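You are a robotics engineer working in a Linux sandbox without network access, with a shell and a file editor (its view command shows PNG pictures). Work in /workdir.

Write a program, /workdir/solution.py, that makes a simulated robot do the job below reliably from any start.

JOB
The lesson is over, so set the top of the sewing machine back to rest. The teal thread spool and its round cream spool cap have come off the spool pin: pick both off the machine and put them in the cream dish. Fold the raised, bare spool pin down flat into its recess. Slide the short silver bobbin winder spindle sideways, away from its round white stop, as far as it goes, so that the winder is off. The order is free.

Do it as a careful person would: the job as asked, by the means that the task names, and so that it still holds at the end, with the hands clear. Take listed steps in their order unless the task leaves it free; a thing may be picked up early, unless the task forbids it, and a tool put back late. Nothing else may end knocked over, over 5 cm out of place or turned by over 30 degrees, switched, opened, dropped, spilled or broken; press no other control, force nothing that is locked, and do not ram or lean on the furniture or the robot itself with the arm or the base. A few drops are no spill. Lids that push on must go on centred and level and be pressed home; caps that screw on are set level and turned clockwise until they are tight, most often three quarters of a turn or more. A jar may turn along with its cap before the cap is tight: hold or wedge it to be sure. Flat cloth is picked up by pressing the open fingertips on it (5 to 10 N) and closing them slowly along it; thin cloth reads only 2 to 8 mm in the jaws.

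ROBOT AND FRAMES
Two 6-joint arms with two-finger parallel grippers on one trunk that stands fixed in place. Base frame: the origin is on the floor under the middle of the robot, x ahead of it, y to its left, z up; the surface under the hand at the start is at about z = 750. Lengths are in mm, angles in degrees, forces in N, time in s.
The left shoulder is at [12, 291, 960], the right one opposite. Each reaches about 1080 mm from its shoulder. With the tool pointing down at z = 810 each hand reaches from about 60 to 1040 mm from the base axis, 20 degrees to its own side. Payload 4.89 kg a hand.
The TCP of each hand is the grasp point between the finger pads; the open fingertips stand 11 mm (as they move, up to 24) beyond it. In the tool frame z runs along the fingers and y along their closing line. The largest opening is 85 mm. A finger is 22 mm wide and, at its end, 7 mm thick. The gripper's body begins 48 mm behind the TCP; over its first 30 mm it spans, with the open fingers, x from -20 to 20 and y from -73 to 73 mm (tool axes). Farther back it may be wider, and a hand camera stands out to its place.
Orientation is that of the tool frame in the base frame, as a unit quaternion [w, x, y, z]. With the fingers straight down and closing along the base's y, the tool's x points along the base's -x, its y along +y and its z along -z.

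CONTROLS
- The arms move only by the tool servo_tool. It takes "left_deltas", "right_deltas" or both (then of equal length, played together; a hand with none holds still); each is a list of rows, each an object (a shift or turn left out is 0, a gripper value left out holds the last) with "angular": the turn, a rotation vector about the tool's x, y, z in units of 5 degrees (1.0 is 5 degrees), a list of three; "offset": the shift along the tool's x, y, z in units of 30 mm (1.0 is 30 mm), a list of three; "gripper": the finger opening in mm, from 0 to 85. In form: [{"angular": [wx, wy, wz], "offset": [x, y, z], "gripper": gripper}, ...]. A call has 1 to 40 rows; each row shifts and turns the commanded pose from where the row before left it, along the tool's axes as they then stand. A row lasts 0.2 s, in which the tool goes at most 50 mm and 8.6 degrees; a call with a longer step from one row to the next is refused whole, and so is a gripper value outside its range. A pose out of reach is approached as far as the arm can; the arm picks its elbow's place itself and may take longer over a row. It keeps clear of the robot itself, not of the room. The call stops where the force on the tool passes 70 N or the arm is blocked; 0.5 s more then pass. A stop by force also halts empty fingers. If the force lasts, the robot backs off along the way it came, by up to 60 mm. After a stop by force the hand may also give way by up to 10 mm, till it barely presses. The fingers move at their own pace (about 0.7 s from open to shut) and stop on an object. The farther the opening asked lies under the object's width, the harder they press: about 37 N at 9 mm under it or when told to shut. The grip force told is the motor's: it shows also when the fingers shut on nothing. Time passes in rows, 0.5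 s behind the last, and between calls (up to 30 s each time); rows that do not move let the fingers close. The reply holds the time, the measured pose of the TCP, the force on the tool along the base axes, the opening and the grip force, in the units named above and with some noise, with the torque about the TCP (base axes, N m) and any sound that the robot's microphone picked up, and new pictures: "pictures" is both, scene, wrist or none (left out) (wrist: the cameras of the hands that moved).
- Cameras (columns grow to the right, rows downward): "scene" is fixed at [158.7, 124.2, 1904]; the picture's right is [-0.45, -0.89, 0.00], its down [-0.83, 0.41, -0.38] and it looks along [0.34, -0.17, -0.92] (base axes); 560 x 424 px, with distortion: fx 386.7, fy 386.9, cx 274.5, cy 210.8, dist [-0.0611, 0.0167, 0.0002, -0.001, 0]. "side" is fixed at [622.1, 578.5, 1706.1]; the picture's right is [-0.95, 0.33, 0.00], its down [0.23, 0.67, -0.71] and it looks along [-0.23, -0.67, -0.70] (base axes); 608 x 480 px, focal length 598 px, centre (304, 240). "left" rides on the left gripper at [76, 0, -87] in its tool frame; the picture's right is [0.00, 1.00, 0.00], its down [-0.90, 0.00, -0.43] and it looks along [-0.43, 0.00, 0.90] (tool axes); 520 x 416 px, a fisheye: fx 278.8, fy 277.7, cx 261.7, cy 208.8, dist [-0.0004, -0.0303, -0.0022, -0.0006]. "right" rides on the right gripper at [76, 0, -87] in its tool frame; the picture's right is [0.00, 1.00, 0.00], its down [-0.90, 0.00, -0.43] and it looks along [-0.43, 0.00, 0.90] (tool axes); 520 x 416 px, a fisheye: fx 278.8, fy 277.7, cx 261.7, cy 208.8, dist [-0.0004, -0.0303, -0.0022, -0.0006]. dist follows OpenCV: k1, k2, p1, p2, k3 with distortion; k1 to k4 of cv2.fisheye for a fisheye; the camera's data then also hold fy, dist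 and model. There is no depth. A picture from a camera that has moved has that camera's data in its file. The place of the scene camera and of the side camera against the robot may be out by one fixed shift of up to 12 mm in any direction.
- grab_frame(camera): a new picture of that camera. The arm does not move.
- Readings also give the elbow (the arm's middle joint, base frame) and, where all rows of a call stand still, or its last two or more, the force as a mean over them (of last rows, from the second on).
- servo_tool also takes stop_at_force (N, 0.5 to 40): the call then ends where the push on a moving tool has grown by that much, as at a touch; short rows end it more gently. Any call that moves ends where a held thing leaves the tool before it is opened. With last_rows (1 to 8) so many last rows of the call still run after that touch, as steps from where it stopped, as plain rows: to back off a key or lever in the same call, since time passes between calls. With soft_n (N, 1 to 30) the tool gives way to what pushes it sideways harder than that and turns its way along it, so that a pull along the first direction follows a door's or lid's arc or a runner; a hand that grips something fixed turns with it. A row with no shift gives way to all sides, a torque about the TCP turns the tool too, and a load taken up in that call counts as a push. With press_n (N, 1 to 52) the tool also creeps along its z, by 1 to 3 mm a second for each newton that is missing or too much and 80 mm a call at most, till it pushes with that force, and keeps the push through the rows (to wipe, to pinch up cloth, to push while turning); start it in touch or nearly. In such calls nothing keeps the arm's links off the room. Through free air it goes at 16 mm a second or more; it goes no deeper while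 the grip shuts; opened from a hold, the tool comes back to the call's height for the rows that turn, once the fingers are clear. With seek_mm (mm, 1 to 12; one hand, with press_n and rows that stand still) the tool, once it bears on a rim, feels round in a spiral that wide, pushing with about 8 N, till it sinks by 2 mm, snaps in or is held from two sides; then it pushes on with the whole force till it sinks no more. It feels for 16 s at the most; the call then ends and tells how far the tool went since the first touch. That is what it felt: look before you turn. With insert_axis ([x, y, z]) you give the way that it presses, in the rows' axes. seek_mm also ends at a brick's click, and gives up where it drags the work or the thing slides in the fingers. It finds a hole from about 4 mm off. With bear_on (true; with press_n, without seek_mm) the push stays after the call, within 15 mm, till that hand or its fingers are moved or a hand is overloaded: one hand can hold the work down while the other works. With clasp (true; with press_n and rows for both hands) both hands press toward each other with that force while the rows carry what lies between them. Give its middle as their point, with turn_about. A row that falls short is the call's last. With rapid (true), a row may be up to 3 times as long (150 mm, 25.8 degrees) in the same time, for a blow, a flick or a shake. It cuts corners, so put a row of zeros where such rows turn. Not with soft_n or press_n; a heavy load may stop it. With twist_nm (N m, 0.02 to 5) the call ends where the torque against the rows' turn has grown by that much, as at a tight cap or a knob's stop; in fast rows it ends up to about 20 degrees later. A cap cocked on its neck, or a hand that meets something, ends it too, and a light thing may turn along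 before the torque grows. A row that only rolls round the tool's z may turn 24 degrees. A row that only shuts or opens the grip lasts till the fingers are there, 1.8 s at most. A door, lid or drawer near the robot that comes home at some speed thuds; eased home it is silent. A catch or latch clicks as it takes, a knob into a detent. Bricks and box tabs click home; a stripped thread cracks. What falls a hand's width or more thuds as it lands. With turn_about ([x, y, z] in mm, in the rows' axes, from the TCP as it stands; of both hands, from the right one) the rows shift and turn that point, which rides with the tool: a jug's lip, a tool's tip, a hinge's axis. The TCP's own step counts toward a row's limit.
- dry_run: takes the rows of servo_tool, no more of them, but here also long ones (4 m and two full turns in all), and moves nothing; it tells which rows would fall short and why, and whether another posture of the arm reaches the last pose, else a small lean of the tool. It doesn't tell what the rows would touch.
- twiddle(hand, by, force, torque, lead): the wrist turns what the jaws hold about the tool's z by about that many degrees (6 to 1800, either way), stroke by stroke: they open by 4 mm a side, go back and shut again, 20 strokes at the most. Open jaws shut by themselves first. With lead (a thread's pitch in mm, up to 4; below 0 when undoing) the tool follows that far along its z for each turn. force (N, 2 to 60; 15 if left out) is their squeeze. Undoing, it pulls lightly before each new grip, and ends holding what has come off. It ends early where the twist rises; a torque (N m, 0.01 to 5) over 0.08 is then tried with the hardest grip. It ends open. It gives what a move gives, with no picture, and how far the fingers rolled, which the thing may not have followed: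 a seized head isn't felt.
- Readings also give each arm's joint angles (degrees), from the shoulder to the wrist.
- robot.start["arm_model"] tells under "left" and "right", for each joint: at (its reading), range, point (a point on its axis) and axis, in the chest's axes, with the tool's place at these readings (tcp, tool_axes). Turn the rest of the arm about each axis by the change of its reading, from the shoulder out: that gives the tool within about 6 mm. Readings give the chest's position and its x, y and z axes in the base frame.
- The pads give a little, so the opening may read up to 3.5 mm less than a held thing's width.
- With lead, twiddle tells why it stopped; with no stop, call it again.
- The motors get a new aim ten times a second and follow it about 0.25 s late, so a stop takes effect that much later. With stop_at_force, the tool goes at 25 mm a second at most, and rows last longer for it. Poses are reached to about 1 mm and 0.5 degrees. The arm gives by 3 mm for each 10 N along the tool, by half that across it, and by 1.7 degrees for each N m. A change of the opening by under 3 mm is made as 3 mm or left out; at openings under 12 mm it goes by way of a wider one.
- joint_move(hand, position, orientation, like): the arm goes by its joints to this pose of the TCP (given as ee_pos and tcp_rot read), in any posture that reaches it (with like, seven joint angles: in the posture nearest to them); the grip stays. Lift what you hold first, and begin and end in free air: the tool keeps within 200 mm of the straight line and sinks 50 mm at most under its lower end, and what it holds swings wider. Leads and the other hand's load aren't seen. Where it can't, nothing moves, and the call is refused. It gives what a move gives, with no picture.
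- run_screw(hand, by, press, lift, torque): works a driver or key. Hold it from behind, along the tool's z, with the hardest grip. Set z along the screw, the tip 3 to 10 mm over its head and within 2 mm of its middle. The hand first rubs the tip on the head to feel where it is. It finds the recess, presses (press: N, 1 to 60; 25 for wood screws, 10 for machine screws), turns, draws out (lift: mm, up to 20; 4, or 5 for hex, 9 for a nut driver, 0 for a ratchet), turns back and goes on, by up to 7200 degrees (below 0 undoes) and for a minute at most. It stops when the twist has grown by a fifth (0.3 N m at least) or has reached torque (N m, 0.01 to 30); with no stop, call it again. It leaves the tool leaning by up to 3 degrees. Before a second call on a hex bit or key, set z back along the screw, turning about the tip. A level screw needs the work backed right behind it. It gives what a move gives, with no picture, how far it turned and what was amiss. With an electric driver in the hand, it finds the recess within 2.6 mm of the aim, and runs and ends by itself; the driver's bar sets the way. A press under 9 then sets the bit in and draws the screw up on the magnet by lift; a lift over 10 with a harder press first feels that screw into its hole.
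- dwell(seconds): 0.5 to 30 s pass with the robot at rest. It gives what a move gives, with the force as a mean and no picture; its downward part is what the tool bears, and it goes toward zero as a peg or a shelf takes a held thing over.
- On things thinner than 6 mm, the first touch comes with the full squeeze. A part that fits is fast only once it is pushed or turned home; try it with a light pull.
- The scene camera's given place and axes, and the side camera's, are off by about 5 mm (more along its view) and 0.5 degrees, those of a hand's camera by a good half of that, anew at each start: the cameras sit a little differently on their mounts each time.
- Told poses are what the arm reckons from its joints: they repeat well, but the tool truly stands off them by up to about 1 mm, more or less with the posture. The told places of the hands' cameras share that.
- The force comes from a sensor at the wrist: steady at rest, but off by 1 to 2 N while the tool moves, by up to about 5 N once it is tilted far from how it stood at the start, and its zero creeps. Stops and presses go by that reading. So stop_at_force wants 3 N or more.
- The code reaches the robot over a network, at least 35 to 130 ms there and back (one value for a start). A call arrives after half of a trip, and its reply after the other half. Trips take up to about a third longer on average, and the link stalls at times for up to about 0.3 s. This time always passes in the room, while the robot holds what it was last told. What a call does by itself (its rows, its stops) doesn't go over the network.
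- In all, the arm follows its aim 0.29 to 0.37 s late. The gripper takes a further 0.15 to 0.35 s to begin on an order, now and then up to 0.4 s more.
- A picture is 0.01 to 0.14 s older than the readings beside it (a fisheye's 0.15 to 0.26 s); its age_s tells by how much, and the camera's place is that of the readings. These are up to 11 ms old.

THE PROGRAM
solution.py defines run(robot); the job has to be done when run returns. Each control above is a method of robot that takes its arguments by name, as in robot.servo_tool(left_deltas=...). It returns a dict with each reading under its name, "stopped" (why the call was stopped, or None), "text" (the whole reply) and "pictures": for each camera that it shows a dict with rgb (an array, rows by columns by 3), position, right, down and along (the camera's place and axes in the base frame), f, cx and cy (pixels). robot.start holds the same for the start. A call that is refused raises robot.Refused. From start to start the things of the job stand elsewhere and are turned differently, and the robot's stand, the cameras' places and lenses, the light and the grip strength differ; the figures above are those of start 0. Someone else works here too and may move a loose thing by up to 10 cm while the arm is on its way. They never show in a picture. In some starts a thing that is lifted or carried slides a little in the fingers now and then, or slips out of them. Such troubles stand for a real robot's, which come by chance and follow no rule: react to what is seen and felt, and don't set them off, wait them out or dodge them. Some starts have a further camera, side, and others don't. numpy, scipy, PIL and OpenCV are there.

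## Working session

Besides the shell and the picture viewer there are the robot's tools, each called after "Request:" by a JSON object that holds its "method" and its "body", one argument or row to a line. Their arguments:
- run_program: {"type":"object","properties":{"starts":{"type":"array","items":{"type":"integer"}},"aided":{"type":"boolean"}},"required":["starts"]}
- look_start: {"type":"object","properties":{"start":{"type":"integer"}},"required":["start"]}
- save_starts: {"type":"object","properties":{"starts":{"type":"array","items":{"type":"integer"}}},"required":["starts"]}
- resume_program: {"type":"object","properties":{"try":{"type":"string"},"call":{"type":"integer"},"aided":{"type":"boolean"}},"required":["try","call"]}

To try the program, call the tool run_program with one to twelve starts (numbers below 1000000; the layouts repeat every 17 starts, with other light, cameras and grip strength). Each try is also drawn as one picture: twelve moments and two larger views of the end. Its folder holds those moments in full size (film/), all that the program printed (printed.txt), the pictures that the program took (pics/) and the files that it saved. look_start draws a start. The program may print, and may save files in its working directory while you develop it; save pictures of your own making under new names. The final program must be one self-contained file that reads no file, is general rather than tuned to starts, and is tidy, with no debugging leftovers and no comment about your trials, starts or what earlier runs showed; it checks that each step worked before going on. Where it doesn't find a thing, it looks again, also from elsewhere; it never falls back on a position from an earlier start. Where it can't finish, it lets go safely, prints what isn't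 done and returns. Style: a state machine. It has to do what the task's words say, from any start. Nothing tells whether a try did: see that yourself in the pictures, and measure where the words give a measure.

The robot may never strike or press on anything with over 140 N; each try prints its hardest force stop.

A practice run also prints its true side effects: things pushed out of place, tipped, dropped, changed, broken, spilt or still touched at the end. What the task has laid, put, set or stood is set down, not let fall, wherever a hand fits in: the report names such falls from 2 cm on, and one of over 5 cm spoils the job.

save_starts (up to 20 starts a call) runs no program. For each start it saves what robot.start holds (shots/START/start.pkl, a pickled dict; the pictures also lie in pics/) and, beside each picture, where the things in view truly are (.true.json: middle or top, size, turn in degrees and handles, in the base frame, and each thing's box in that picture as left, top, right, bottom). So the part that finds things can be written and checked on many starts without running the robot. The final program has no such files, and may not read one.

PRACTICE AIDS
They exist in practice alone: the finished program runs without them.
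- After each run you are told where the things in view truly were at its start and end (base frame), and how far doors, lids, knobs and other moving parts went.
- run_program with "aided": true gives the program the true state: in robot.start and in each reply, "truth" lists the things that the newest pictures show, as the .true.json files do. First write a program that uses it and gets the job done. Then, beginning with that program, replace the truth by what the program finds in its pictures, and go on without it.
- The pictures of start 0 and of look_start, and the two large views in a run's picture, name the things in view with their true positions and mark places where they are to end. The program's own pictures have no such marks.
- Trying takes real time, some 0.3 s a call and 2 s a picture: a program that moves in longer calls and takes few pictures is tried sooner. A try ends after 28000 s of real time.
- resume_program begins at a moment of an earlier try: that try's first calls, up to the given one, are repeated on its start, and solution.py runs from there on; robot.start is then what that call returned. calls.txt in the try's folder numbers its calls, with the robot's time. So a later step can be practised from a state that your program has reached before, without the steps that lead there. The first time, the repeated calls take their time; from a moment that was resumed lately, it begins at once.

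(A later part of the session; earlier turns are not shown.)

Request:
{"method": "run_program", "body": {
  "starts": [694145,284754,826599,399612,886105,769418,937708,824490,726599]
}}

```text
start 694145: the program ran to its end; ended at 258 s after 168 calls; force stops 0; side effects: none; picture: runs/023_start694145/film.png
truly, at the start (base frame, mm): spool cap middle [728.0, 79.0, 1025.0], turned 90.0 degrees; button dish middle [520.0, -48.0, 767.0], turned 147.0 degrees; thread spool middle [726.0, 21.0, 1030.0], turned 180.0 degrees; spool pin middle [728.0, -5.0, 1080.0], turned to 80.0 degrees (shut 0.0, open 80.0); bobbin winder middle [694.0, -69.0, 1045.0], slid to 7.0 (shut 0.0, open 7.0); winder spindle middle [694.0, -69.0, 1054.0], turned to 0.0 degrees (shut 0.0, open 360.0); stitch width dial middle [659.0, -43.0, 1020.0], turned to -0.0 degrees (shut 0.0, open 88.0); stitch length dial middle [631.0, -40.0, 984.0], turned to 100.0 degrees (shut 0.0, open 200.0); thread tension dial middle [658.0, 155.0, 1020.0], turned to 41.1 degrees (shut 0.0, open 110.0)
truly, at the end (base frame, mm): spool cap middle [540.0, -48.0, 764.0], turned 93.0 degrees; button dish middle [520.0, -48.0, 767.0], turned 147.0 degrees; thread spool middle [505.0, -48.0, 770.0], turned 0.0 degrees; spool pin middle [729.0, 27.0, 1042.0], turned to -0.0 degrees (shut 0.0, open 80.0); bobbin winder middle [694.0, -63.0, 1045.0], slid to 0.0 (shut 0.0, open 7.0); needle position dial middle [659.0, 68.0, 1020.0], turned to 24.0 degrees (shut 0.0, open 48.0); winder spindle middle [694.0, -63.0, 1054.0], turned to 3.5 degrees (shut 0.0, open 360.0); stitch width dial middle [659.0, -43.0, 1020.0], turned to -0.0 degrees (shut 0.0, open 88.0); thread tension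 dial middle [659.0, 155.0, 1020.0], turned to 41.1 degrees (shut 0.0, open 110.0); carrying handle middle [742.0, 57.0, 1040.0], turned to -0.0 degrees (shut 0.0, open 90.0); stitch length dial middle [632.0, -41.0, 984.0], turned to 100.0 degrees (shut 0.0, open 200.0); thread take-up lever middle [641.0, 201.0, 1022.0], slid to 0.2 (shut 0.0, open 34.0); reverse lever middle [633.0, -24.0, 910.0], slid to -0.0 (shut 0.0, open 20.0); handwheel middle [705.0, -153.0, 987.0], turned to -0.0 degrees (shut 0.0, open 360.0); stitch selector dial middle [632.0, -72.0, 904.0], turned to 60.0 degrees (shut 0.0, open 180.0); sewing machine middle [701.0, 50.0, 902.0], turned -90.0 degrees
truly, parts that move: spool pin turns from 0 (shut) to 80 (open) degrees: 80 at the start, -0 to 80 on the way, -0 at the end; bobbin winder slides from 0 (shut) to 7 (open) mm: 7 at the start, -0 to 7 on the way, 0 at the end; winder spindle turns from 0 (shut) to 360 (open) degrees: 0 at the start, 0 to 3.5 on the way, 3.5 at the end; stitch width dial turns from 0 (shut) to 88 (open) degrees: -0 at the start, -0 to -0 on the way, -0 at the end; stitch length dial turns from 0 (shut) to 200 (open) degrees: 100 at the start, 100 to 100 on the way, 100 at the end; thread tension dial turns from 0 (shut) to 110 (open) degrees: 41.1 at the start, 41.1 to 41.1 on the way, 41.1 at the end; needle position dial turns from 0 (shut) to 48 (open) degrees: 24 at the start, 24 to 24 on the way, 24 at the end; carrying handle turns from 0 (shut) to 90 (open) degrees: -0 at the start, -0 to -0 on the way, -0 at the end
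All done.

start 284754: the program ran to its end; ended at 246 s after 168 calls; force stops 0; side effects: none; picture: runs/023_start284754/film.png
truly, at the start (base frame, mm): spool cap middle [678.0, 79.0, 1025.0], turned 90.0 degrees; button dish middle [475.0, 216.0, 767.0], turned -11.0 degrees; thread spool middle [676.0, 21.0, 1030.0], turned 180.0 degrees; spool pin middle [678.0, -5.0, 1080.0], turned to 80.0 degrees (shut 0.0, open 80.0); bobbin winder middle [644.0, -69.0, 1045.0], slid to 7.0 (shut 0.0, open 7.0); thread tension dial middle [608.0, 155.0, 1020.0], turned to 41.1 degrees (shut 0.0, open 110.0); winder spindle middle [644.0, -69.0, 1054.0], turned to 0.0 degrees (shut 0.0, open 360.0); needle position dial middle [608.0, 68.0, 1020.0], turned to 24.0 degrees (shut 0.0, open 48.0); stitch width dial middle [609.0, -43.0, 1020.0], turned to -0.0 degrees (shut 0.0, open 88.0); stitch length dial middle [581.0, -40.0, 984.0], turned to 100.0 degrees (shut 0.0, open 200.0); handwheel middle [654.0, -153.0, 987.0], turned to -0.0 degrees (shut 0.0, open 360.0); carrying handle middle [691.0, 57.0, 1040.0], turned to -0.0 degrees (shut 0.0, open 90.0); stitch selector dial middle [581.0, -71.0, 904.0], turned to 60.0 degrees (shut 0.0, open 180.0)
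truly, at the end (base frame, mm): spool cap middle [495.0, 217.0, 764.0], turned 99.0 degrees; button dish middle [476.0, 216.0, 767.0], turned -10.0 degrees; thread spool middle [459.0, 216.0, 770.0], turned -2.0 degrees; spool pin middle [679.0, 27.0, 1042.0], turned to -0.0 degrees (shut 0.0, open 80.0); bobbin winder middle [644.0, -63.0, 1045.0], slid to 0.0 (shut 0.0, open 7.0); needle position dial middle [609.0, 68.0, 1020.0], turned to 24.0 degrees (shut 0.0, open 48.0); winder spindle middle [644.0, -63.0, 1054.0], turned to 2.0 degrees (shut 0.0, open 360.0); stitch width dial middle [609.0, -43.0, 1020.0], turned to -0.0 degrees (shut 0.0, open 88.0); thread tension dial middle [608.0, 155.0, 1020.0], turned to 41.1 degrees (shut 0.0, open 110.0); carrying handle middle [691.0, 57.0, 1040.0], turned to -0.0 degrees (shut 0.0, open 90.0); stitch length dial middle [581.0, -40.0, 984.0], turned to 100.0 degrees (shut 0.0, open 200.0); thread take-up lever middle [591.0, 201.0, 1022.0], slid to 0.2 (shut 0.0, open 34.0); reverse lever middle [582.0, -23.0, 910.0], slid to -0.0 (shut 0.0, open 20.0); handwheel middle [655.0, -153.0, 987.0], turned to -0.0 degrees (shut 0.0, open 360.0); stitch selector dial middle [581.0, -71.0, 904.0], turned to 60.0 degrees (shut 0.0, open 180.0); sewing machine middle [650.0, 50.0, 902.0], turned -90.0 degrees
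truly, parts that move: spool pin turns from 0 (shut) to 80 (open) degrees: 80 at the start, -0 to 80 on the way, -0 at the end; bobbin winder slides from 0 (shut) to 7 (open) mm: 7 at the start, -0 to 7 on the way, 0 at the end; thread tension dial turns from 0 (shut) to 110 (open) degrees: 41.1 at the start, 41.1 to 41.1 on the way, 41.1 at the end; winder spindle turns from 0 (shut) to 360 (open) degrees: 0 at the start, 0 to 2.1 on the way, 2 at the end; needle position dial turns from 0 (shut) to 48 (open) degrees: 24 at the start, 24 to 24 on the way, 24 at the end; stitch width dial turns from 0 (shut) to 88 (open) degrees: -0 at the start, -0 to -0 on the way, -0 at the end; stitch length dial turns from 0 (shut) to 200 (open) degrees: 100 at the start, 100 to 100 on the way, 100 at the end; handwheel turns from 0 (shut) to 360 (open) degrees: -0 at the start, -0 to -0 on the way, -0 at the end
All done.

start 826599: the program ran to its end; ended at 241 s after 167 calls; force stops 0; side effects: none; picture: runs/023_start826599/film.png
truly, at the start (base frame, mm): spool cap middle [728.0, 129.0, 1025.0], turned 90.0 degrees; button dish middle [499.0, -86.0, 767.0], turned 81.0 degrees; thread spool middle [724.0, 71.0, 1031.0], turned 180.0 degrees; spool pin middle [728.0, 45.0, 1080.0], turned to 80.0 degrees (shut 0.0, open 80.0); needle position dial middle [658.0, 118.0, 1020.0], turned to 24.0 degrees (shut 0.0, open 48.0); thread tension dial middle [658.0, 205.0, 1020.0], turned to 41.1 degrees (shut 0.0, open 110.0); stitch width dial middle [659.0, 7.0, 1020.0], turned to -0.0 degrees (shut 0.0, open 88.0); stitch length dial middle [631.0, 10.0, 984.0], turned to 100.0 degrees (shut 0.0, open 200.0); winder spindle middle [694.0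, -19.0, 1054.0], turned to 0.0 degrees (shut 0.0, open 360.0)
truly, at the end (base frame, mm): spool cap middle [520.0, -87.0, 764.0], turned 100.0 degrees; button dish middle [499.0, -87.0, 767.0], turned 80.0 degrees; thread spool middle [483.0, -87.0, 770.0], turned 0.0 degrees; spool pin middle [728.0, 77.0, 1042.0], turned to -0.0 degrees (shut 0.0, open 80.0); bobbin winder middle [694.0, -13.0, 1045.0], slid to 0.0 (shut 0.0, open 7.0); needle position dial middle [659.0, 118.0, 1020.0], turned to 24.0 degrees (shut 0.0, open 48.0); winder spindle middle [694.0, -13.0, 1054.0], turned to 1.3 degrees (shut 0.0, open 360.0); stitch width dial middle [659.0, 7.0, 1020.0], turned to -0.0 degrees (shut 0.0, open 88.0); thread tension dial middle [658.0, 205.0, 1020.0], turned to 41.1 degrees (shut 0.0, open 110.0); carrying handle middle [741.0, 107.0, 1040.0], turned to -0.0 degrees (shut 0.0, open 90.0); stitch length dial middle [631.0, 10.0, 984.0], turned to 100.0 degrees (shut 0.0, open 200.0); thread take-up lever middle [641.0, 251.0, 1022.0], slid to 0.2 (shut 0.0, open 34.0); reverse lever middle [632.0, 27.0, 910.0], slid to -0.0 (shut 0.0, open 20.0); handwheel middle [705.0, -103.0, 987.0], turned to -0.0 degrees (shut 0.0, open 360.0); stitch selector dial middle [631.0, -21.0, 904.0], turned to 60.0 degrees (shut 0.0, open 180.0); sewing machine middle [700.0, 100.0, 902.0], turned -90.0 degrees
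truly, parts that move: spool pin turns from 0 (shut) to 80 (open) degrees: 80 at the start, -0 to 80 on the way, -0 at the end; needle position dial turns from 0 (shut) to 48 (open) degrees: 24 at the start, 24 to 24 on the way, 24 at the end; thread tension dial turns from 0 (shut) to 110 (open) degrees: 41.1 at the start, 41.1 to 41.1 on the way, 41.1 at the end; stitch width dial turns from 0 (shut) to 88 (open) degrees: -0 at the start, -0 to -0 on the way, -0 at the end; stitch length dial turns from 0 (shut) to 200 (open) degrees: 100 at the start, 100 to 100 on the way, 100 at the end; winder spindle turns from 0 (shut) to 360 (open) degrees: 0 at the start, 0 to 1.6 on the way, 1.3 at the end; carrying handle turns from 0 (shut) to 90 (open) degrees: -0 at the start, -0 to -0 on the way, -0 at the end; handwheel turns from 0 (shut) to 360 (open) degrees: -0 at the start, -0 to -0 on the way, -0 at the end
All done.

start 399612: the program ran to its end; ended at 230 s after 166 calls; force stops 0; side effects: none; picture: runs/023_start399612/film.png
truly, at the start (base frame, mm): spool cap middle [728.0, 79.0, 1025.0], turned 90.0 degrees; button dish middle [524.0, -20.0, 767.0], turned -11.0 degrees; thread spool middle [727.0, 21.0, 1031.0], turned 180.0 degrees; spool pin middle [728.0, -5.0, 1080.0], turned to 80.0 degrees (shut 0.0, open 80.0); bobbin winder middle [694.0, -69.0, 1045.0], slid to 7.0 (shut 0.0, open 7.0); thread tension dial middle [658.0, 155.0, 1020.0], turned to 41.1 degrees (shut 0.0, open 110.0); needle position dial middle [658.0, 68.0, 1020.0], turned to 24.0 degrees (shut 0.0, open 48.0); winder spindle middle [694.0, -69.0, 1054.0], turned to 0.0 degrees (shut 0.0, open 360.0); stitch width dial middle [659.0, -43.0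, 1020.0], turned to -0.0 degrees (shut 0.0, open 88.0); stitch length dial middle [631.0, -40.0, 984.0], turned to 100.0 degrees (shut 0.0, open 200.0)
truly, at the end (base frame, mm): spool cap middle [546.0, -22.0, 764.0], turned 90.0 degrees; button dish middle [524.0, -21.0, 767.0], turned -11.0 degrees; thread spool middle [511.0, -21.0, 770.0], turned 179.0 degrees; spool pin middle [729.0, 27.0, 1042.0], turned to -0.0 degrees (shut 0.0, open 80.0); bobbin winder middle [694.0, -63.0, 1045.0], slid to 0.0 (shut 0.0, open 7.0); needle position dial middle [659.0, 68.0, 1020.0], turned to 24.0 degrees (shut 0.0, open 48.0); winder spindle middle [694.0, -63.0, 1054.0], turned to 2.8 degrees (shut 0.0, open 360.0); stitch width dial middle [659.0, -43.0, 1020.0], turned to -0.0 degrees (shut 0.0, open 88.0); thread tension dial middle [658.0, 155.0, 1020.0], turned to 41.1 degrees (shut 0.0, open 110.0); carrying handle middle [741.0, 57.0, 1040.0], turned to -0.0 degrees (shut 0.0, open 90.0); stitch length dial middle [631.0, -40.0, 984.0], turned to 100.0 degrees (shut 0.0, open 200.0); thread take-up lever middle [641.0, 201.0, 1022.0], slid to 0.2 (shut 0.0, open 34.0); reverse lever middle [632.0, -23.0, 910.0], slid to -0.0 (shut 0.0, open 20.0); handwheel middle [705.0, -153.0, 987.0], turned to -0.0 degrees (shut 0.0, open 360.0); stitch selector dial middle [631.0, -71.0, 904.0], turned to 60.0 degrees (shut 0.0, open 180.0); sewing machine middle [700.0, 50.0, 902.0], turned -90.0 degrees
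truly, parts that move: spool pin turns from 0 (shut) to 80 (open) degrees: 80 at the start, -0 to 80 on the way, -0 at the end; bobbin winder slides from 0 (shut) to 7 (open) mm: 7 at the start, -0 to 7 on the way, 0 at the end; thread tension dial turns from 0 (shut) to 110 (open) degrees: 41.1 at the start, 41.1 to 41.1 on the way, 41.1 at the end; needle position dial turns from 0 (shut) to 48 (open) degrees: 24 at the start, 24 to 24 on the way, 24 at the end; winder spindle turns from 0 (shut) to 360 (open) degrees: 0 at the start, 0 to 2.8 on the way, 2.8 at the end; stitch width dial turns from 0 (shut) to 88 (open) degrees: -0 at the start, -0 to -0 on the way, -0 at the end; stitch length dial turns from 0 (shut) to 200 (open) degrees: 100 at the start, 100 to 100 on the way, 100 at the end; carrying handle turns from 0 (shut) to 90 (open) degrees: -0 at the start, -0 to -0 on the way, -0 at the end
All done.

start 886105: the program ran to its end; ended at 279 s after 182 calls; force stops 0; side effects: none; picture: runs/023_start886105/film.png
truly, at the start (base frame, mm): spool cap middle [628.0, 29.0, 1025.0], turned 90.0 degrees; button dish middle [396.0, -7.0, 767.0], turned 109.0 degrees; thread spool middle [624.0, -29.0, 1031.0], turned 180.0 degrees; spool pin middle [628.0, -55.0, 1080.0], turned to 80.0 degrees (shut 0.0, open 80.0); thread tension dial middle [558.0, 105.0, 1020.0], turned to 41.1 degrees (shut 0.0, open 110.0); needle position dial middle [558.0, 18.0, 1020.0], turned to 24.0 degrees (shut 0.0, open 48.0); carrying handle middle [641.0, 7.0, 1040.0], turned to -0.0 degrees (shut 0.0, open 90.0); stitch width dial middle [559.0, -93.0, 1020.0], turned to -0.0 degrees (shut 0.0, open 88.0); winder spindle middle [594.0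, -119.0, 1054.0], turned to 0.0 degrees (shut 0.0, open 360.0); stitch length dial middle [531.0, -90.0, 984.0], turned to 100.0 degrees (shut 0.0, open 200.0); reverse lever middle [532.0, -73.0, 910.0], slid to -0.0 (shut 0.0, open 20.0)
truly, at the end (base frame, mm): spool cap middle [417.0, -7.0, 764.0], turned 93.0 degrees; button dish middle [396.0, -8.0, 767.0], turned 108.0 degrees; thread spool middle [381.0, -8.0, 770.0], turned 180.0 degrees; spool pin middle [628.0, -23.0, 1042.0], turned to -0.0 degrees (shut 0.0, open 80.0); bobbin winder middle [594.0, -112.0, 1045.0], slid to 0.0 (shut 0.0, open 7.0); needle position dial middle [558.0, 18.0, 1020.0], turned to 24.0 degrees (shut 0.0, open 48.0); winder spindle middle [594.0, -112.0, 1054.0], turned to -0.3 degrees (shut 0.0, open 360.0); stitch width dial middle [559.0, -93.0, 1020.0], turned to -0.0 degrees (shut 0.0, open 88.0); thread tension dial middle [558.0, 105.0, 1020.0], turned to 41.1 degrees (shut 0.0, open 110.0); carrying handle middle [641.0, 7.0, 1040.0], turned to -0.0 degrees (shut 0.0, open 90.0); stitch length dial middle [531.0, -90.0, 984.0], turned to 100.0 degrees (shut 0.0, open 200.0); thread take-up lever middle [541.0, 151.0, 1022.0], slid to 0.2 (shut 0.0, open 34.0); reverse lever middle [532.0, -73.0, 910.0], slid to -0.0 (shut 0.0, open 20.0); handwheel middle [605.0, -203.0, 987.0], turned to -0.0 degrees (shut 0.0, open 360.0); stitch selector dial middle [531.0, -121.0, 904.0], turned to 60.0 degrees (shut 0.0, open 180.0); sewing machine middle [600.0, 0.0, 902.0], turned -90.0 degrees
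truly, parts that move: spool pin turns from 0 (shut) to 80 (open) degrees: 80 at the start, -0 to 80 on the way, -0 at the end; thread tension dial turns from 0 (shut) to 110 (open) degrees: 41.1 at the start, 41.1 to 41.1 on the way, 41.1 at the end; needle position dial turns from 0 (shut) to 48 (open) degrees: 24 at the start, 24 to 24 on the way, 24 at the end; carrying handle turns from 0 (shut) to 90 (open) degrees: -0 at the start, -0 to -0 on the way, -0 at the end; stitch width dial turns from 0 (shut) to 88 (open) degrees: -0 at the start, -0 to -0 on the way, -0 at the end; winder spindle turns from 0 (shut) to 360 (open) degrees: 0 at the start, -0.3 to 0 on the way, -0.3 at the end; stitch length dial turns from 0 (shut) to 200 (open) degrees: 100 at the start, 100 to 100 on the way, 100 at the end; reverse lever slides from 0 (shut) to 20 (open) mm: -0 at the start, -0 to -0 on the way, -0 at the end
All done.

start 769418: the program ran to its end; ended at 247 s after 168 calls; force stops 0; side effects: none; picture: runs/023_start769418/film.png
truly, at the start (base frame, mm): spool cap middle [628.0, 79.0, 1025.0], turned 90.0 degrees; button dish middle [405.0, 112.0, 767.0], turned -129.0 degrees; thread spool middle [626.0, 21.0, 1031.0], turned 180.0 degrees; spool pin middle [628.0, -5.0, 1080.0], turned to 80.0 degrees (shut 0.0, open 80.0); bobbin winder middle [594.0, -69.0, 1045.0], slid to 7.0 (shut 0.0, open 7.0); winder spindle middle [594.0, -69.0, 1054.0], turned to 0.0 degrees (shut 0.0, open 360.0); stitch width dial middle [559.0, -42.0, 1020.0], turned to -0.0 degrees (shut 0.0, open 88.0); thread tension dial middle [558.0, 155.0, 1020.0], turned to 41.1 degrees (shut 0.0, open 110.0); stitch length dial middle [531.0,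 -40.0, 984.0], turned to 100.0 degrees (shut 0.0, open 200.0); needle position dial middle [558.0, 68.0, 1020.0], turned to 24.0 degrees (shut 0.0, open 48.0); handwheel middle [604.0, -153.0, 987.0], turned to -0.0 degrees (shut 0.0, open 360.0); carrying handle middle [641.0, 58.0, 1040.0], turned to -0.0 degrees (shut 0.0, open 90.0); stitch selector dial middle [531.0, -71.0, 904.0], turned to 60.0 degrees (shut 0.0, open 180.0); reverse lever middle [532.0, -23.0, 910.0], slid to -0.0 (shut 0.0, open 20.0)
truly, at the end (base frame, mm): spool cap middle [425.0, 114.0, 764.0], turned 96.0 degrees; button dish middle [405.0, 112.0, 767.0], turned -128.0 degrees; thread spool middle [390.0, 112.0, 770.0], turned -180.0 degrees; spool pin middle [628.0, 27.0, 1042.0], turned to -0.0 degrees (shut 0.0, open 80.0); bobbin winder middle [594.0, -62.0, 1045.0], slid to 0.0 (shut 0.0, open 7.0); needle position dial middle [558.0, 68.0, 1020.0], turned to 24.0 degrees (shut 0.0, open 48.0); winder spindle middle [594.0, -62.0, 1054.0], turned to 0.8 degrees (shut 0.0, open 360.0); stitch width dial middle [559.0, -42.0, 1020.0], turned to -0.0 degrees (shut 0.0, open 88.0); thread tension dial middle [558.0, 155.0, 1020.0], turned to 41.1 degrees (shut 0.0, open 110.0); carrying handle middle [641.0, 58.0, 1040.0], turned to -0.0 degrees (shut 0.0, open 90.0); stitch length dial middle [531.0, -40.0, 984.0], turned to 100.0 degrees (shut 0.0, open 200.0); thread take-up lever middle [541.0, 201.0, 1022.0], slid to 0.2 (shut 0.0, open 34.0); reverse lever middle [532.0, -23.0, 910.0], slid to -0.0 (shut 0.0, open 20.0); handwheel middle [605.0, -153.0, 987.0], turned to -0.0 degrees (shut 0.0, open 360.0); stitch selector dial middle [531.0, -71.0, 904.0], turned to 60.0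 degrees (shut 0.0, open 180.0); sewing machine middle [600.0, 50.0, 902.0], turned -90.0 degrees
truly, parts that move: spool pin turns from 0 (shut) to 80 (open) degrees: 80 at the start, -0 to 80 on the way, -0 at the end; bobbin winder slides from 0 (shut) to 7 (open) mm: 7 at the start, -0 to 7 on the way, 0 at the end; winder spindle turns from 0 (shut) to 360 (open) degrees: 0 at the start, 0 to 0.8 on the way, 0.8 at the end; stitch width dial turns from 0 (shut) to 88 (open) degrees: -0 at the start, -0 to -0 on the way, -0 at the end; thread tension dial turns from 0 (shut) to 110 (open) degrees: 41.1 at the start, 41.1 to 41.1 on the way, 41.1 at the end; stitch length dial turns from 0 (shut) to 200 (open) degrees: 100 at the start, 100 to 100 on the way, 100 at the end; needle position dial turns from 0 (shut) to 48 (open) degrees: 24 at the start, 24 to 24 on the way, 24 at the end; handwheel turns from 0 (shut) to 360 (open) degrees: -0 at the start, -0 to -0 on the way, -0 at the end
All done.

start 937708: the program ran to its end; ended at 260 s after 168 calls; force stops 0; side effects: none; picture: runs/023_start937708/film.png
truly, at the start (base frame, mm): spool cap middle [628.0, 29.0, 1025.0], turned 90.0 degrees; button dish middle [444.0, 140.0, 767.0], turned -95.0 degrees; thread spool middle [626.0, -29.0, 1030.0], turned 180.0 degrees; spool pin middle [628.0, -55.0, 1080.0], turned to 80.0 degrees (shut 0.0, open 80.0); thread tension dial middle [558.0, 105.0, 1020.0], turned to 41.1 degrees (shut 0.0, open 110.0); needle position dial middle [558.0, 18.0, 1020.0], turned to 24.0 degrees (shut 0.0, open 48.0); winder spindle middle [594.0, -119.0, 1054.0], turned to 0.0 degrees (shut 0.0, open 360.0); carrying handle middle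 [641.0, 7.0, 1040.0], turned to -0.0 degrees (shut 0.0, open 90.0); stitch width dial middle [559.0, -93.0, 1020.0], turned to -0.0 degrees (shut 0.0, open 88.0); stitch length dial middle [531.0, -90.0, 984.0], turned to 100.0 degrees (shut 0.0, open 200.0); handwheel middle [604.0, -203.0, 987.0], turned to -0.0 degrees (shut 0.0, open 360.0)
truly, at the end (base frame, mm): spool cap middle [466.0, 140.0, 764.0], turned 88.0 degrees; button dish middle [444.0, 140.0, 767.0], turned -95.0 degrees; thread spool middle [432.0, 140.0, 770.0], turned 0.0 degrees; spool pin middle [628.0, -23.0, 1042.0], turned to -0.0 degrees (shut 0.0, open 80.0); bobbin winder middle [594.0, -112.0, 1045.0], slid to 0.0 (shut 0.0, open 7.0); needle position dial middle [558.0, 18.0, 1020.0], turned to 24.0 degrees (shut 0.0, open 48.0); winder spindle middle [594.0, -112.0, 1054.0], turned to 0.0 degrees (shut 0.0, open 360.0); stitch width dial middle [559.0, -93.0, 1020.0], turned to -0.0 degrees (shut 0.0, open 88.0); thread tension dial middle [558.0, 105.0, 1020.0], turned to 41.1 degrees (shut 0.0, open 110.0); carrying handle middle [641.0, 7.0, 1040.0], turned to -0.0 degrees (shut 0.0, open 90.0); stitch length dial middle [531.0, -90.0, 984.0], turned to 100.0 degrees (shut 0.0, open 200.0); thread take-up lever middle [541.0, 151.0, 1022.0], slid to 0.2 (shut 0.0, open 34.0); reverse lever middle [532.0, -73.0, 910.0], slid to -0.0 (shut 0.0, open 20.0); handwheel middle [604.0, -203.0, 987.0], turned to -0.0 degrees (shut 0.0, open 360.0); stitch selector dial middle [531.0, -121.0, 904.0], turned to 60.0 degrees (shut 0.0, open 180.0); sewing machine middle [600.0, 0.0, 902.0], turned -90.0 degrees
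truly, parts that move: spool pin turns from 0 (shut) to 80 (open) degrees: 80 at the start, -0 to 80 on the way, -0 at the end; thread tension dial turns from 0 (shut) to 110 (open) degrees: 41.1 at the start, 41.1 to 41.1 on the way, 41.1 at the end; needle position dial turns from 0 (shut) to 48 (open) degrees: 24 at the start, 24 to 24 on the way, 24 at the end; winder spindle turns from 0 (shut) to 360 (open) degrees: 0 at the start, 0 to 0.1 on the way, 0 at the end; carrying handle turns from 0 (shut) to 90 (open) degrees: -0 at the start, -0 to -0 on the way, -0 at the end; stitch width dial turns from 0 (shut) to 88 (open) degrees: -0 at the start, -0 to -0 on the way, -0 at the end; stitch length dial turns from 0 (shut) to 200 (open) degrees: 100 at the start, 100 to 100 on the way, 100 at the end; handwheel turns from 0 (shut) to 360 (open) degrees: -0 at the start, -0 to -0 on the way, -0 at the end
All done.

start 824490: the program ran to its end; ended at 269 s after 168 calls; force stops 0; side effects: none; picture: runs/023_start824490/film.png
truly, at the start (base frame, mm): spool cap middle [678.0, 79.0, 1025.0], turned 90.0 degrees; button dish middle [470.0, 94.0, 767.0], turned 165.0 degrees; thread spool middle [676.0, 21.0, 1031.0], turned 180.0 degrees; spool pin middle [678.0, -5.0, 1080.0], turned to 80.0 degrees (shut 0.0, open 80.0); winder spindle middle [644.0, -69.0, 1054.0], turned to 0.0 degrees (shut 0.0, open 360.0); stitch width dial middle [609.0, -42.0, 1020.0], turned to -0.0 degrees (shut 0.0, open 88.0); stitch length dial middle [581.0, -40.0, 984.0], turned to 100.0 degrees (shut 0.0, open 200.0); thread tension dial middle [608.0, 155.0, 1020.0], turned to 41.1 degrees (shut 0.0, open 110.0); needle position dial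 middle [608.0, 68.0, 1020.0], turned to 24.0 degrees (shut 0.0, open 48.0); handwheel middle [654.0, -153.0, 987.0], turned to -0.0 degrees (shut 0.0, open 360.0)
truly, at the end (base frame, mm): spool cap middle [492.0, 94.0, 764.0], turned 97.0 degrees; button dish middle [470.0, 94.0, 767.0], turned 165.0 degrees; thread spool middle [456.0, 94.0, 770.0], turned 0.0 degrees; spool pin middle [678.0, 27.0, 1042.0], turned to -0.0 degrees (shut 0.0, open 80.0); bobbin winder middle [644.0, -62.0, 1045.0], slid to 0.0 (shut 0.0, open 7.0); needle position dial middle [608.0, 68.0, 1020.0], turned to 24.0 degrees (shut 0.0, open 48.0); winder spindle middle [644.0, -62.0, 1054.0], turned to -0.0 degrees (shut 0.0, open 360.0); stitch width dial middle [609.0, -42.0, 1020.0], turned to -0.0 degrees (shut 0.0, open 88.0); thread tension dial middle [608.0, 155.0, 1020.0], turned to 41.1 degrees (shut 0.0, open 110.0); carrying handle middle [691.0, 58.0, 1040.0], turned to -0.0 degrees (shut 0.0, open 90.0); stitch length dial middle [581.0, -40.0, 984.0], turned to 100.0 degrees (shut 0.0, open 200.0); thread take-up lever middle [591.0, 201.0, 1022.0], slid to 0.2 (shut 0.0, open 34.0); reverse lever middle [582.0, -23.0, 910.0], slid to -0.0 (shut 0.0, open 20.0); handwheel middle [654.0, -153.0, 987.0], turned to -0.0 degrees (shut 0.0, open 360.0); stitch selector dial middle [581.0, -71.0, 904.0], turned to 60.0 degrees (shut 0.0, open 180.0); sewing machine middle [650.0, 50.0, 902.0], turned -90.0 degrees
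truly, parts that move: spool pin turns from 0 (shut) to 80 (open) degrees: 80 at the start, -0 to 80 on the way, -0 at the end; winder spindle turns from 0 (shut) to 360 (open) degrees: 0 at the start, 0 to 0.1 on the way, -0 at the end; stitch width dial turns from 0 (shut) to 88 (open) degrees: -0 at the start, -0 to -0 on the way, -0 at the end; stitch length dial turns from 0 (shut) to 200 (open) degrees: 100 at the start, 100 to 100 on the way, 100 at the end; thread tension dial turns from 0 (shut) to 110 (open) degrees: 41.1 at the start, 41.1 to 41.1 on the way, 41.1 at the end; needle position dial turns from 0 (shut) to 48 (open) degrees: 24 at the start, 24 to 24 on the way, 24 at the end; handwheel turns from 0 (shut) to 360 (open) degrees: -0 at the start, -0 to -0 on the way, -0 at the end; carrying handle turns from 0 (shut) to 90 (open) degrees: -0 at the start, -0 to -0 on the way, -0 at the end
All done.

start 726599: the program ran to its end; ended at 242 s after 168 calls; force stops 0; side effects: none; picture: runs/023_start726599/film.png
truly, at the start (base frame, mm): spool cap middle [628.0, 29.0, 1025.0], turned 90.0 degrees; button dish middle [403.0, -52.0, 767.0], turned 50.0 degrees; thread spool middle [626.0, -29.0, 1030.0], turned 180.0 degrees; spool pin middle [628.0, -55.0, 1080.0], turned to 80.0 degrees (shut 0.0, open 80.0); winder spindle middle [594.0, -119.0, 1054.0], turned to 0.0 degrees (shut 0.0, open 360.0); thread tension dial middle [558.0, 105.0, 1020.0], turned to 41.1 degrees (shut 0.0, open 110.0); stitch width dial middle [559.0, -93.0, 1020.0], turned to -0.0 degrees (shut 0.0, open 88.0); needle position dial middle [558.0, 18.0, 1020.0], turned to 24.0 degrees (shut 0.0, open 48.0); stitch length dial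 middle [531.0, -90.0, 984.0], turned to 100.0 degrees (shut 0.0, open 200.0); handwheel middle [604.0, -203.0, 987.0], turned to -0.0 degrees (shut 0.0, open 360.0); carrying handle middle [641.0, 7.0, 1040.0], turned to -0.0 degrees (shut 0.0, open 90.0); stitch selector dial middle [531.0, -121.0, 904.0], turned to 60.0 degrees (shut 0.0, open 180.0); reverse lever middle [532.0, -73.0, 910.0], slid to -0.0 (shut 0.0, open 20.0)
truly, at the end (base frame, mm): spool cap middle [423.0, -53.0, 764.0], turned 105.0 degrees; button dish middle [403.0, -52.0, 767.0], turned 50.0 degrees; thread spool middle [389.0, -53.0, 770.0], turned 0.0 degrees; spool pin middle [628.0, -23.0, 1042.0], turned to -0.0 degrees (shut 0.0, open 80.0); bobbin winder middle [594.0, -113.0, 1045.0], slid to 0.0 (shut 0.0, open 7.0); needle position dial middle [559.0, 18.0, 1020.0], turned to 24.0 degrees (shut 0.0, open 48.0); winder spindle middle [594.0, -113.0, 1054.0], turned to 1.9 degrees (shut 0.0, open 360.0); stitch width dial middle [559.0, -93.0, 1020.0], turned to -0.0 degrees (shut 0.0, open 88.0); thread tension dial middle [558.0, 105.0, 1020.0], turned to 41.1 degrees (shut 0.0, open 110.0); carrying handle middle [641.0, 7.0, 1040.0], turned to -0.0 degrees (shut 0.0, open 90.0); stitch length dial middle [531.0, -90.0, 984.0], turned to 100.0 degrees (shut 0.0, open 200.0); thread take-up lever middle [541.0, 151.0, 1022.0], slid to 0.2 (shut 0.0, open 34.0); reverse lever middle [532.0, -73.0, 910.0], slid to -0.0 (shut 0.0, open 20.0); handwheel middle [605.0, -203.0, 987.0], turned to -0.0 degrees (shut 0.0, open 360.0); stitch selector dial middle [531.0, -121.0, 904.0], turned to 60.0 degrees (shut 0.0, open 180.0); sewing machine middle [600.0, 0.0, 902.0], turned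 -90.0 degrees
truly, parts that move: spool pin turns from 0 (shut) to 80 (open) degrees: 80 at the start, -0 to 80 on the way, -0 at the end; winder spindle turns from 0 (shut) to 360 (open) degrees: 0 at the start, 0 to 2 on the way, 1.9 at the end; thread tension dial turns from 0 (shut) to 110 (open) degrees: 41.1 at the start, 41.1 to 41.1 on the way, 41.1 at the end; stitch width dial turns from 0 (shut) to 88 (open) degrees: -0 at the start, -0 to -0 on the way, -0 at the end; needle position dial turns from 0 (shut) to 48 (open) degrees: 24 at the start, 24 to 24 on the way, 24 at the end; stitch length dial turns from 0 (shut) to 200 (open) degrees: 100 at the start, 100 to 100 on the way, 100 at the end; handwheel turns from 0 (shut) to 360 (open) degrees: -0 at the start, -0 to -0 on the way, -0 at the end; carrying handle turns from 0 (shut) to 90 (open) degrees: -0 at the start, -0 to -0 on the way, -0 at the end
All done.
```

```bash
cd /workdir && for d in runs/021_start{31416,260001,999001,2345,640} runs/022_start7003; do echo $d; awk '/^SLIDE/{f=1;next} /^INSPECT/{f=0} f' $d/msg.txt | tail -n +4 | cut -c7-100; done; echo; sed -n '1,400p' runs/023_start886105/calls.txt | cut -c1-90 | sed -n '26,50p' | awk '{printf "%s | ", substr($0,1,45)}'
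```

```text
runs/021_start31416
c138 n3 - own [-34.2 -57.1  21.9] F [-0.1  0.6 -0.7] open 20.4 gf 0 
c139 n8 5 own [-34.1 -57.1   8.5] F [ 0.2  0.4 -0.7] open 20.4 gf 0 
c140 n1 - own [-34.9 -57.5   8.4] F [-2.8  0.  -1.1] open 6.1 gf 30 
c141 n28 9 own [-34.8 -50.5   8.1] F [ 0.2  0.  -0.6] open 6.1 gf 31 stopped in row 27 : FORCE
c142 n1 - own [-34.8 -50.3   8.3] F [ 0.2  0.3 -0.9] open 20.1 gf 0 
c143 n2 - own [-34.6 -50.3  48. ] F [ 0.   0.4 -1.2] open 20.1 gf 0 
runs/021_start260001
c140 n3 - own [-34.7 -57.2  22.5] F [-1.1  0.1 -0.1] open 20.1 gf 0 
c141 n8 5 own [-33.7 -57.    7.2] F [-0.9  0.1  0. ] open 20.1 gf 0 
c142 n1 - own [-34.5 -57.2   6.8] F [-4.   0.2 -0.2] open 6.1 gf 31 
c143 n28 9 own [-34.5 -50.2   6.7] F [-1.2 -0.5 -0.3] open 6.1 gf 31 stopped in row 27 : FORCE
c144 n1 - own [-33.8 -49.3   6.9] F [-0.9  0.1 -0.6] open 20.1 gf 0 
c145 n2 - own [-33.4 -49.8  47.1] F [-0.8  0.6 -0.8] open 20.1 gf 0 
runs/021_start999001
c135 n1 - own [-33.4 -56.7 113.9] F [-0.2 -0.4 -0.4] open 19.5 gf 0 
c136 n3 - own [-34.4 -56.1  23.4] F [-0.3 -0.5  0.2] open 19.5 gf 0 
c137 n8 5 own [-34.1 -57.4   6.8] F [0.1 0.3 0.2] open 19.5 gf 0 
c138 n1 - own [-34.7 -56.7   6.6] F [-2.   2.1 -0.3] open 5.9 gf 37 
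c139 n28 9 own [-34.6 -49.7   6.6] F [-0.1 -1.6  0.5] open 5.9 gf 37 stopped in row 28 : FORCE
c140 n1 - own [-34.8 -49.6   6.8] F [ 0.1 -0.4  0.1] open 20.1 gf 0 
c141 n2 - own [-34.6 -49.5  46.8] F [ 0.5 -0.2 -0.1] open 20.1 gf 0 
runs/021_start2345
c138 n3 - own [-34.2 -57.   22.3] F [0.  0.6 0.2] open 20.5 gf 0 
c139 n8 5 own [-34.2 -57.2   7.3] F [0.  0.3 0.9] open 20.5 gf 0 
c140 n1 - own [-34.2 -57.2   7.1] F [-0.6  0.5  0.7] open 5.9 gf 41 
c141 n28 9 own [-34.1 -50.3   7.3] F [-0.2 -0.5  0.2] open 5.9 gf 41 stopped in row 27 : FORCE
c142 n1 - own [-34.1 -50.3   7.5] F [-0.6  0.   0.3] open 20.1 gf 0 
c143 n2 - own [-34.5 -50.   47.7] F [-0.2  0.7 -0.4] open 20.1 gf 0 
runs/021_start640
c138 n3 - own [-34.4 -57.4  23.1] F [-0.6 -1.2  1.1] open 19.9 gf 0 
c139 n8 5 own [-34.7 -56.3   6.5] F [-0.6 -1.2  1. ] open 19.9 gf 0 
c140 n1 - own [-34.4 -57.1   6.2] F [ 0.5 -1.7  0.8] open 5.9 gf 36 
c141 n28 9 own [-34.2 -50.1   6.2] F [-0.2 -1.6  0.8] open 5.9 gf 36 stopped in row 27 : FORCE
c142 n1 - own [-34.3 -50.    6.4] F [-0.3 -1.1  1. ] open 19.9 gf 0 
c143 n2 - own [-34.3 -49.3  46. ] F [-0.7 -1.2  0.8] open 19.9 gf 0 
runs/022_start7003
c138 n3 - own [-33.6 -57.7  23.1] F [ 0.3 -0.4  1.1] open 20.1 gf 0 
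c139 n8 5 own [-34.  -56.7   6.9] F [-0.1 -0.2  0.6] open 20.1 gf 0 
c140 n1 - own [-34.6 -56.8   6.7] F [-2.4 -0.9  0.8] open 6.0 gf 37 
c141 n28 9 own [-34.7 -50.    6.5] F [ 0.5 -1.1  1.3] open 6.0 gf 37 stopped in row 27 : FORCE
c142 n1 - own [-34.4 -49.7   6.9] F [-0.2 -0.3  0.7] open 20.1 gf 0 
c143 n2 - own [-34.4 -49.7  47. ] F [-0.2 -0.5  0.3] open 20.1 gf 0 

26 37.2 s servo_tool | 27 37.4 s grab_frame | 28 39.3 s servo_tool | 29 42.5 s servo_tool | 30 44.1 s servo_tool | 31 46.9 s servo_tool | 32 50.7 s servo_tool | 33 51.8 s servo_tool | 34 52.9 s servo_tool | 35 56.1 s servo_tool | 36 58.7 s servo_tool | 37 59.6 s servo_tool | 38 59.7 s grab_frame | 39 61.2 s servo_tool | 40 62.1 s servo_tool | 41 62.2 s grab_frame | 42 64.2 s servo_tool | 43 67.3 s servo_tool | 44 68.9 s servo_tool | 45 71.8 s servo_tool | 46 75.6 s servo_tool | 47 76.8 s servo_tool | 48 77.9 s servo_tool | 49 81.1 s servo_tool | 50 82.9 s servo_tool | 
```

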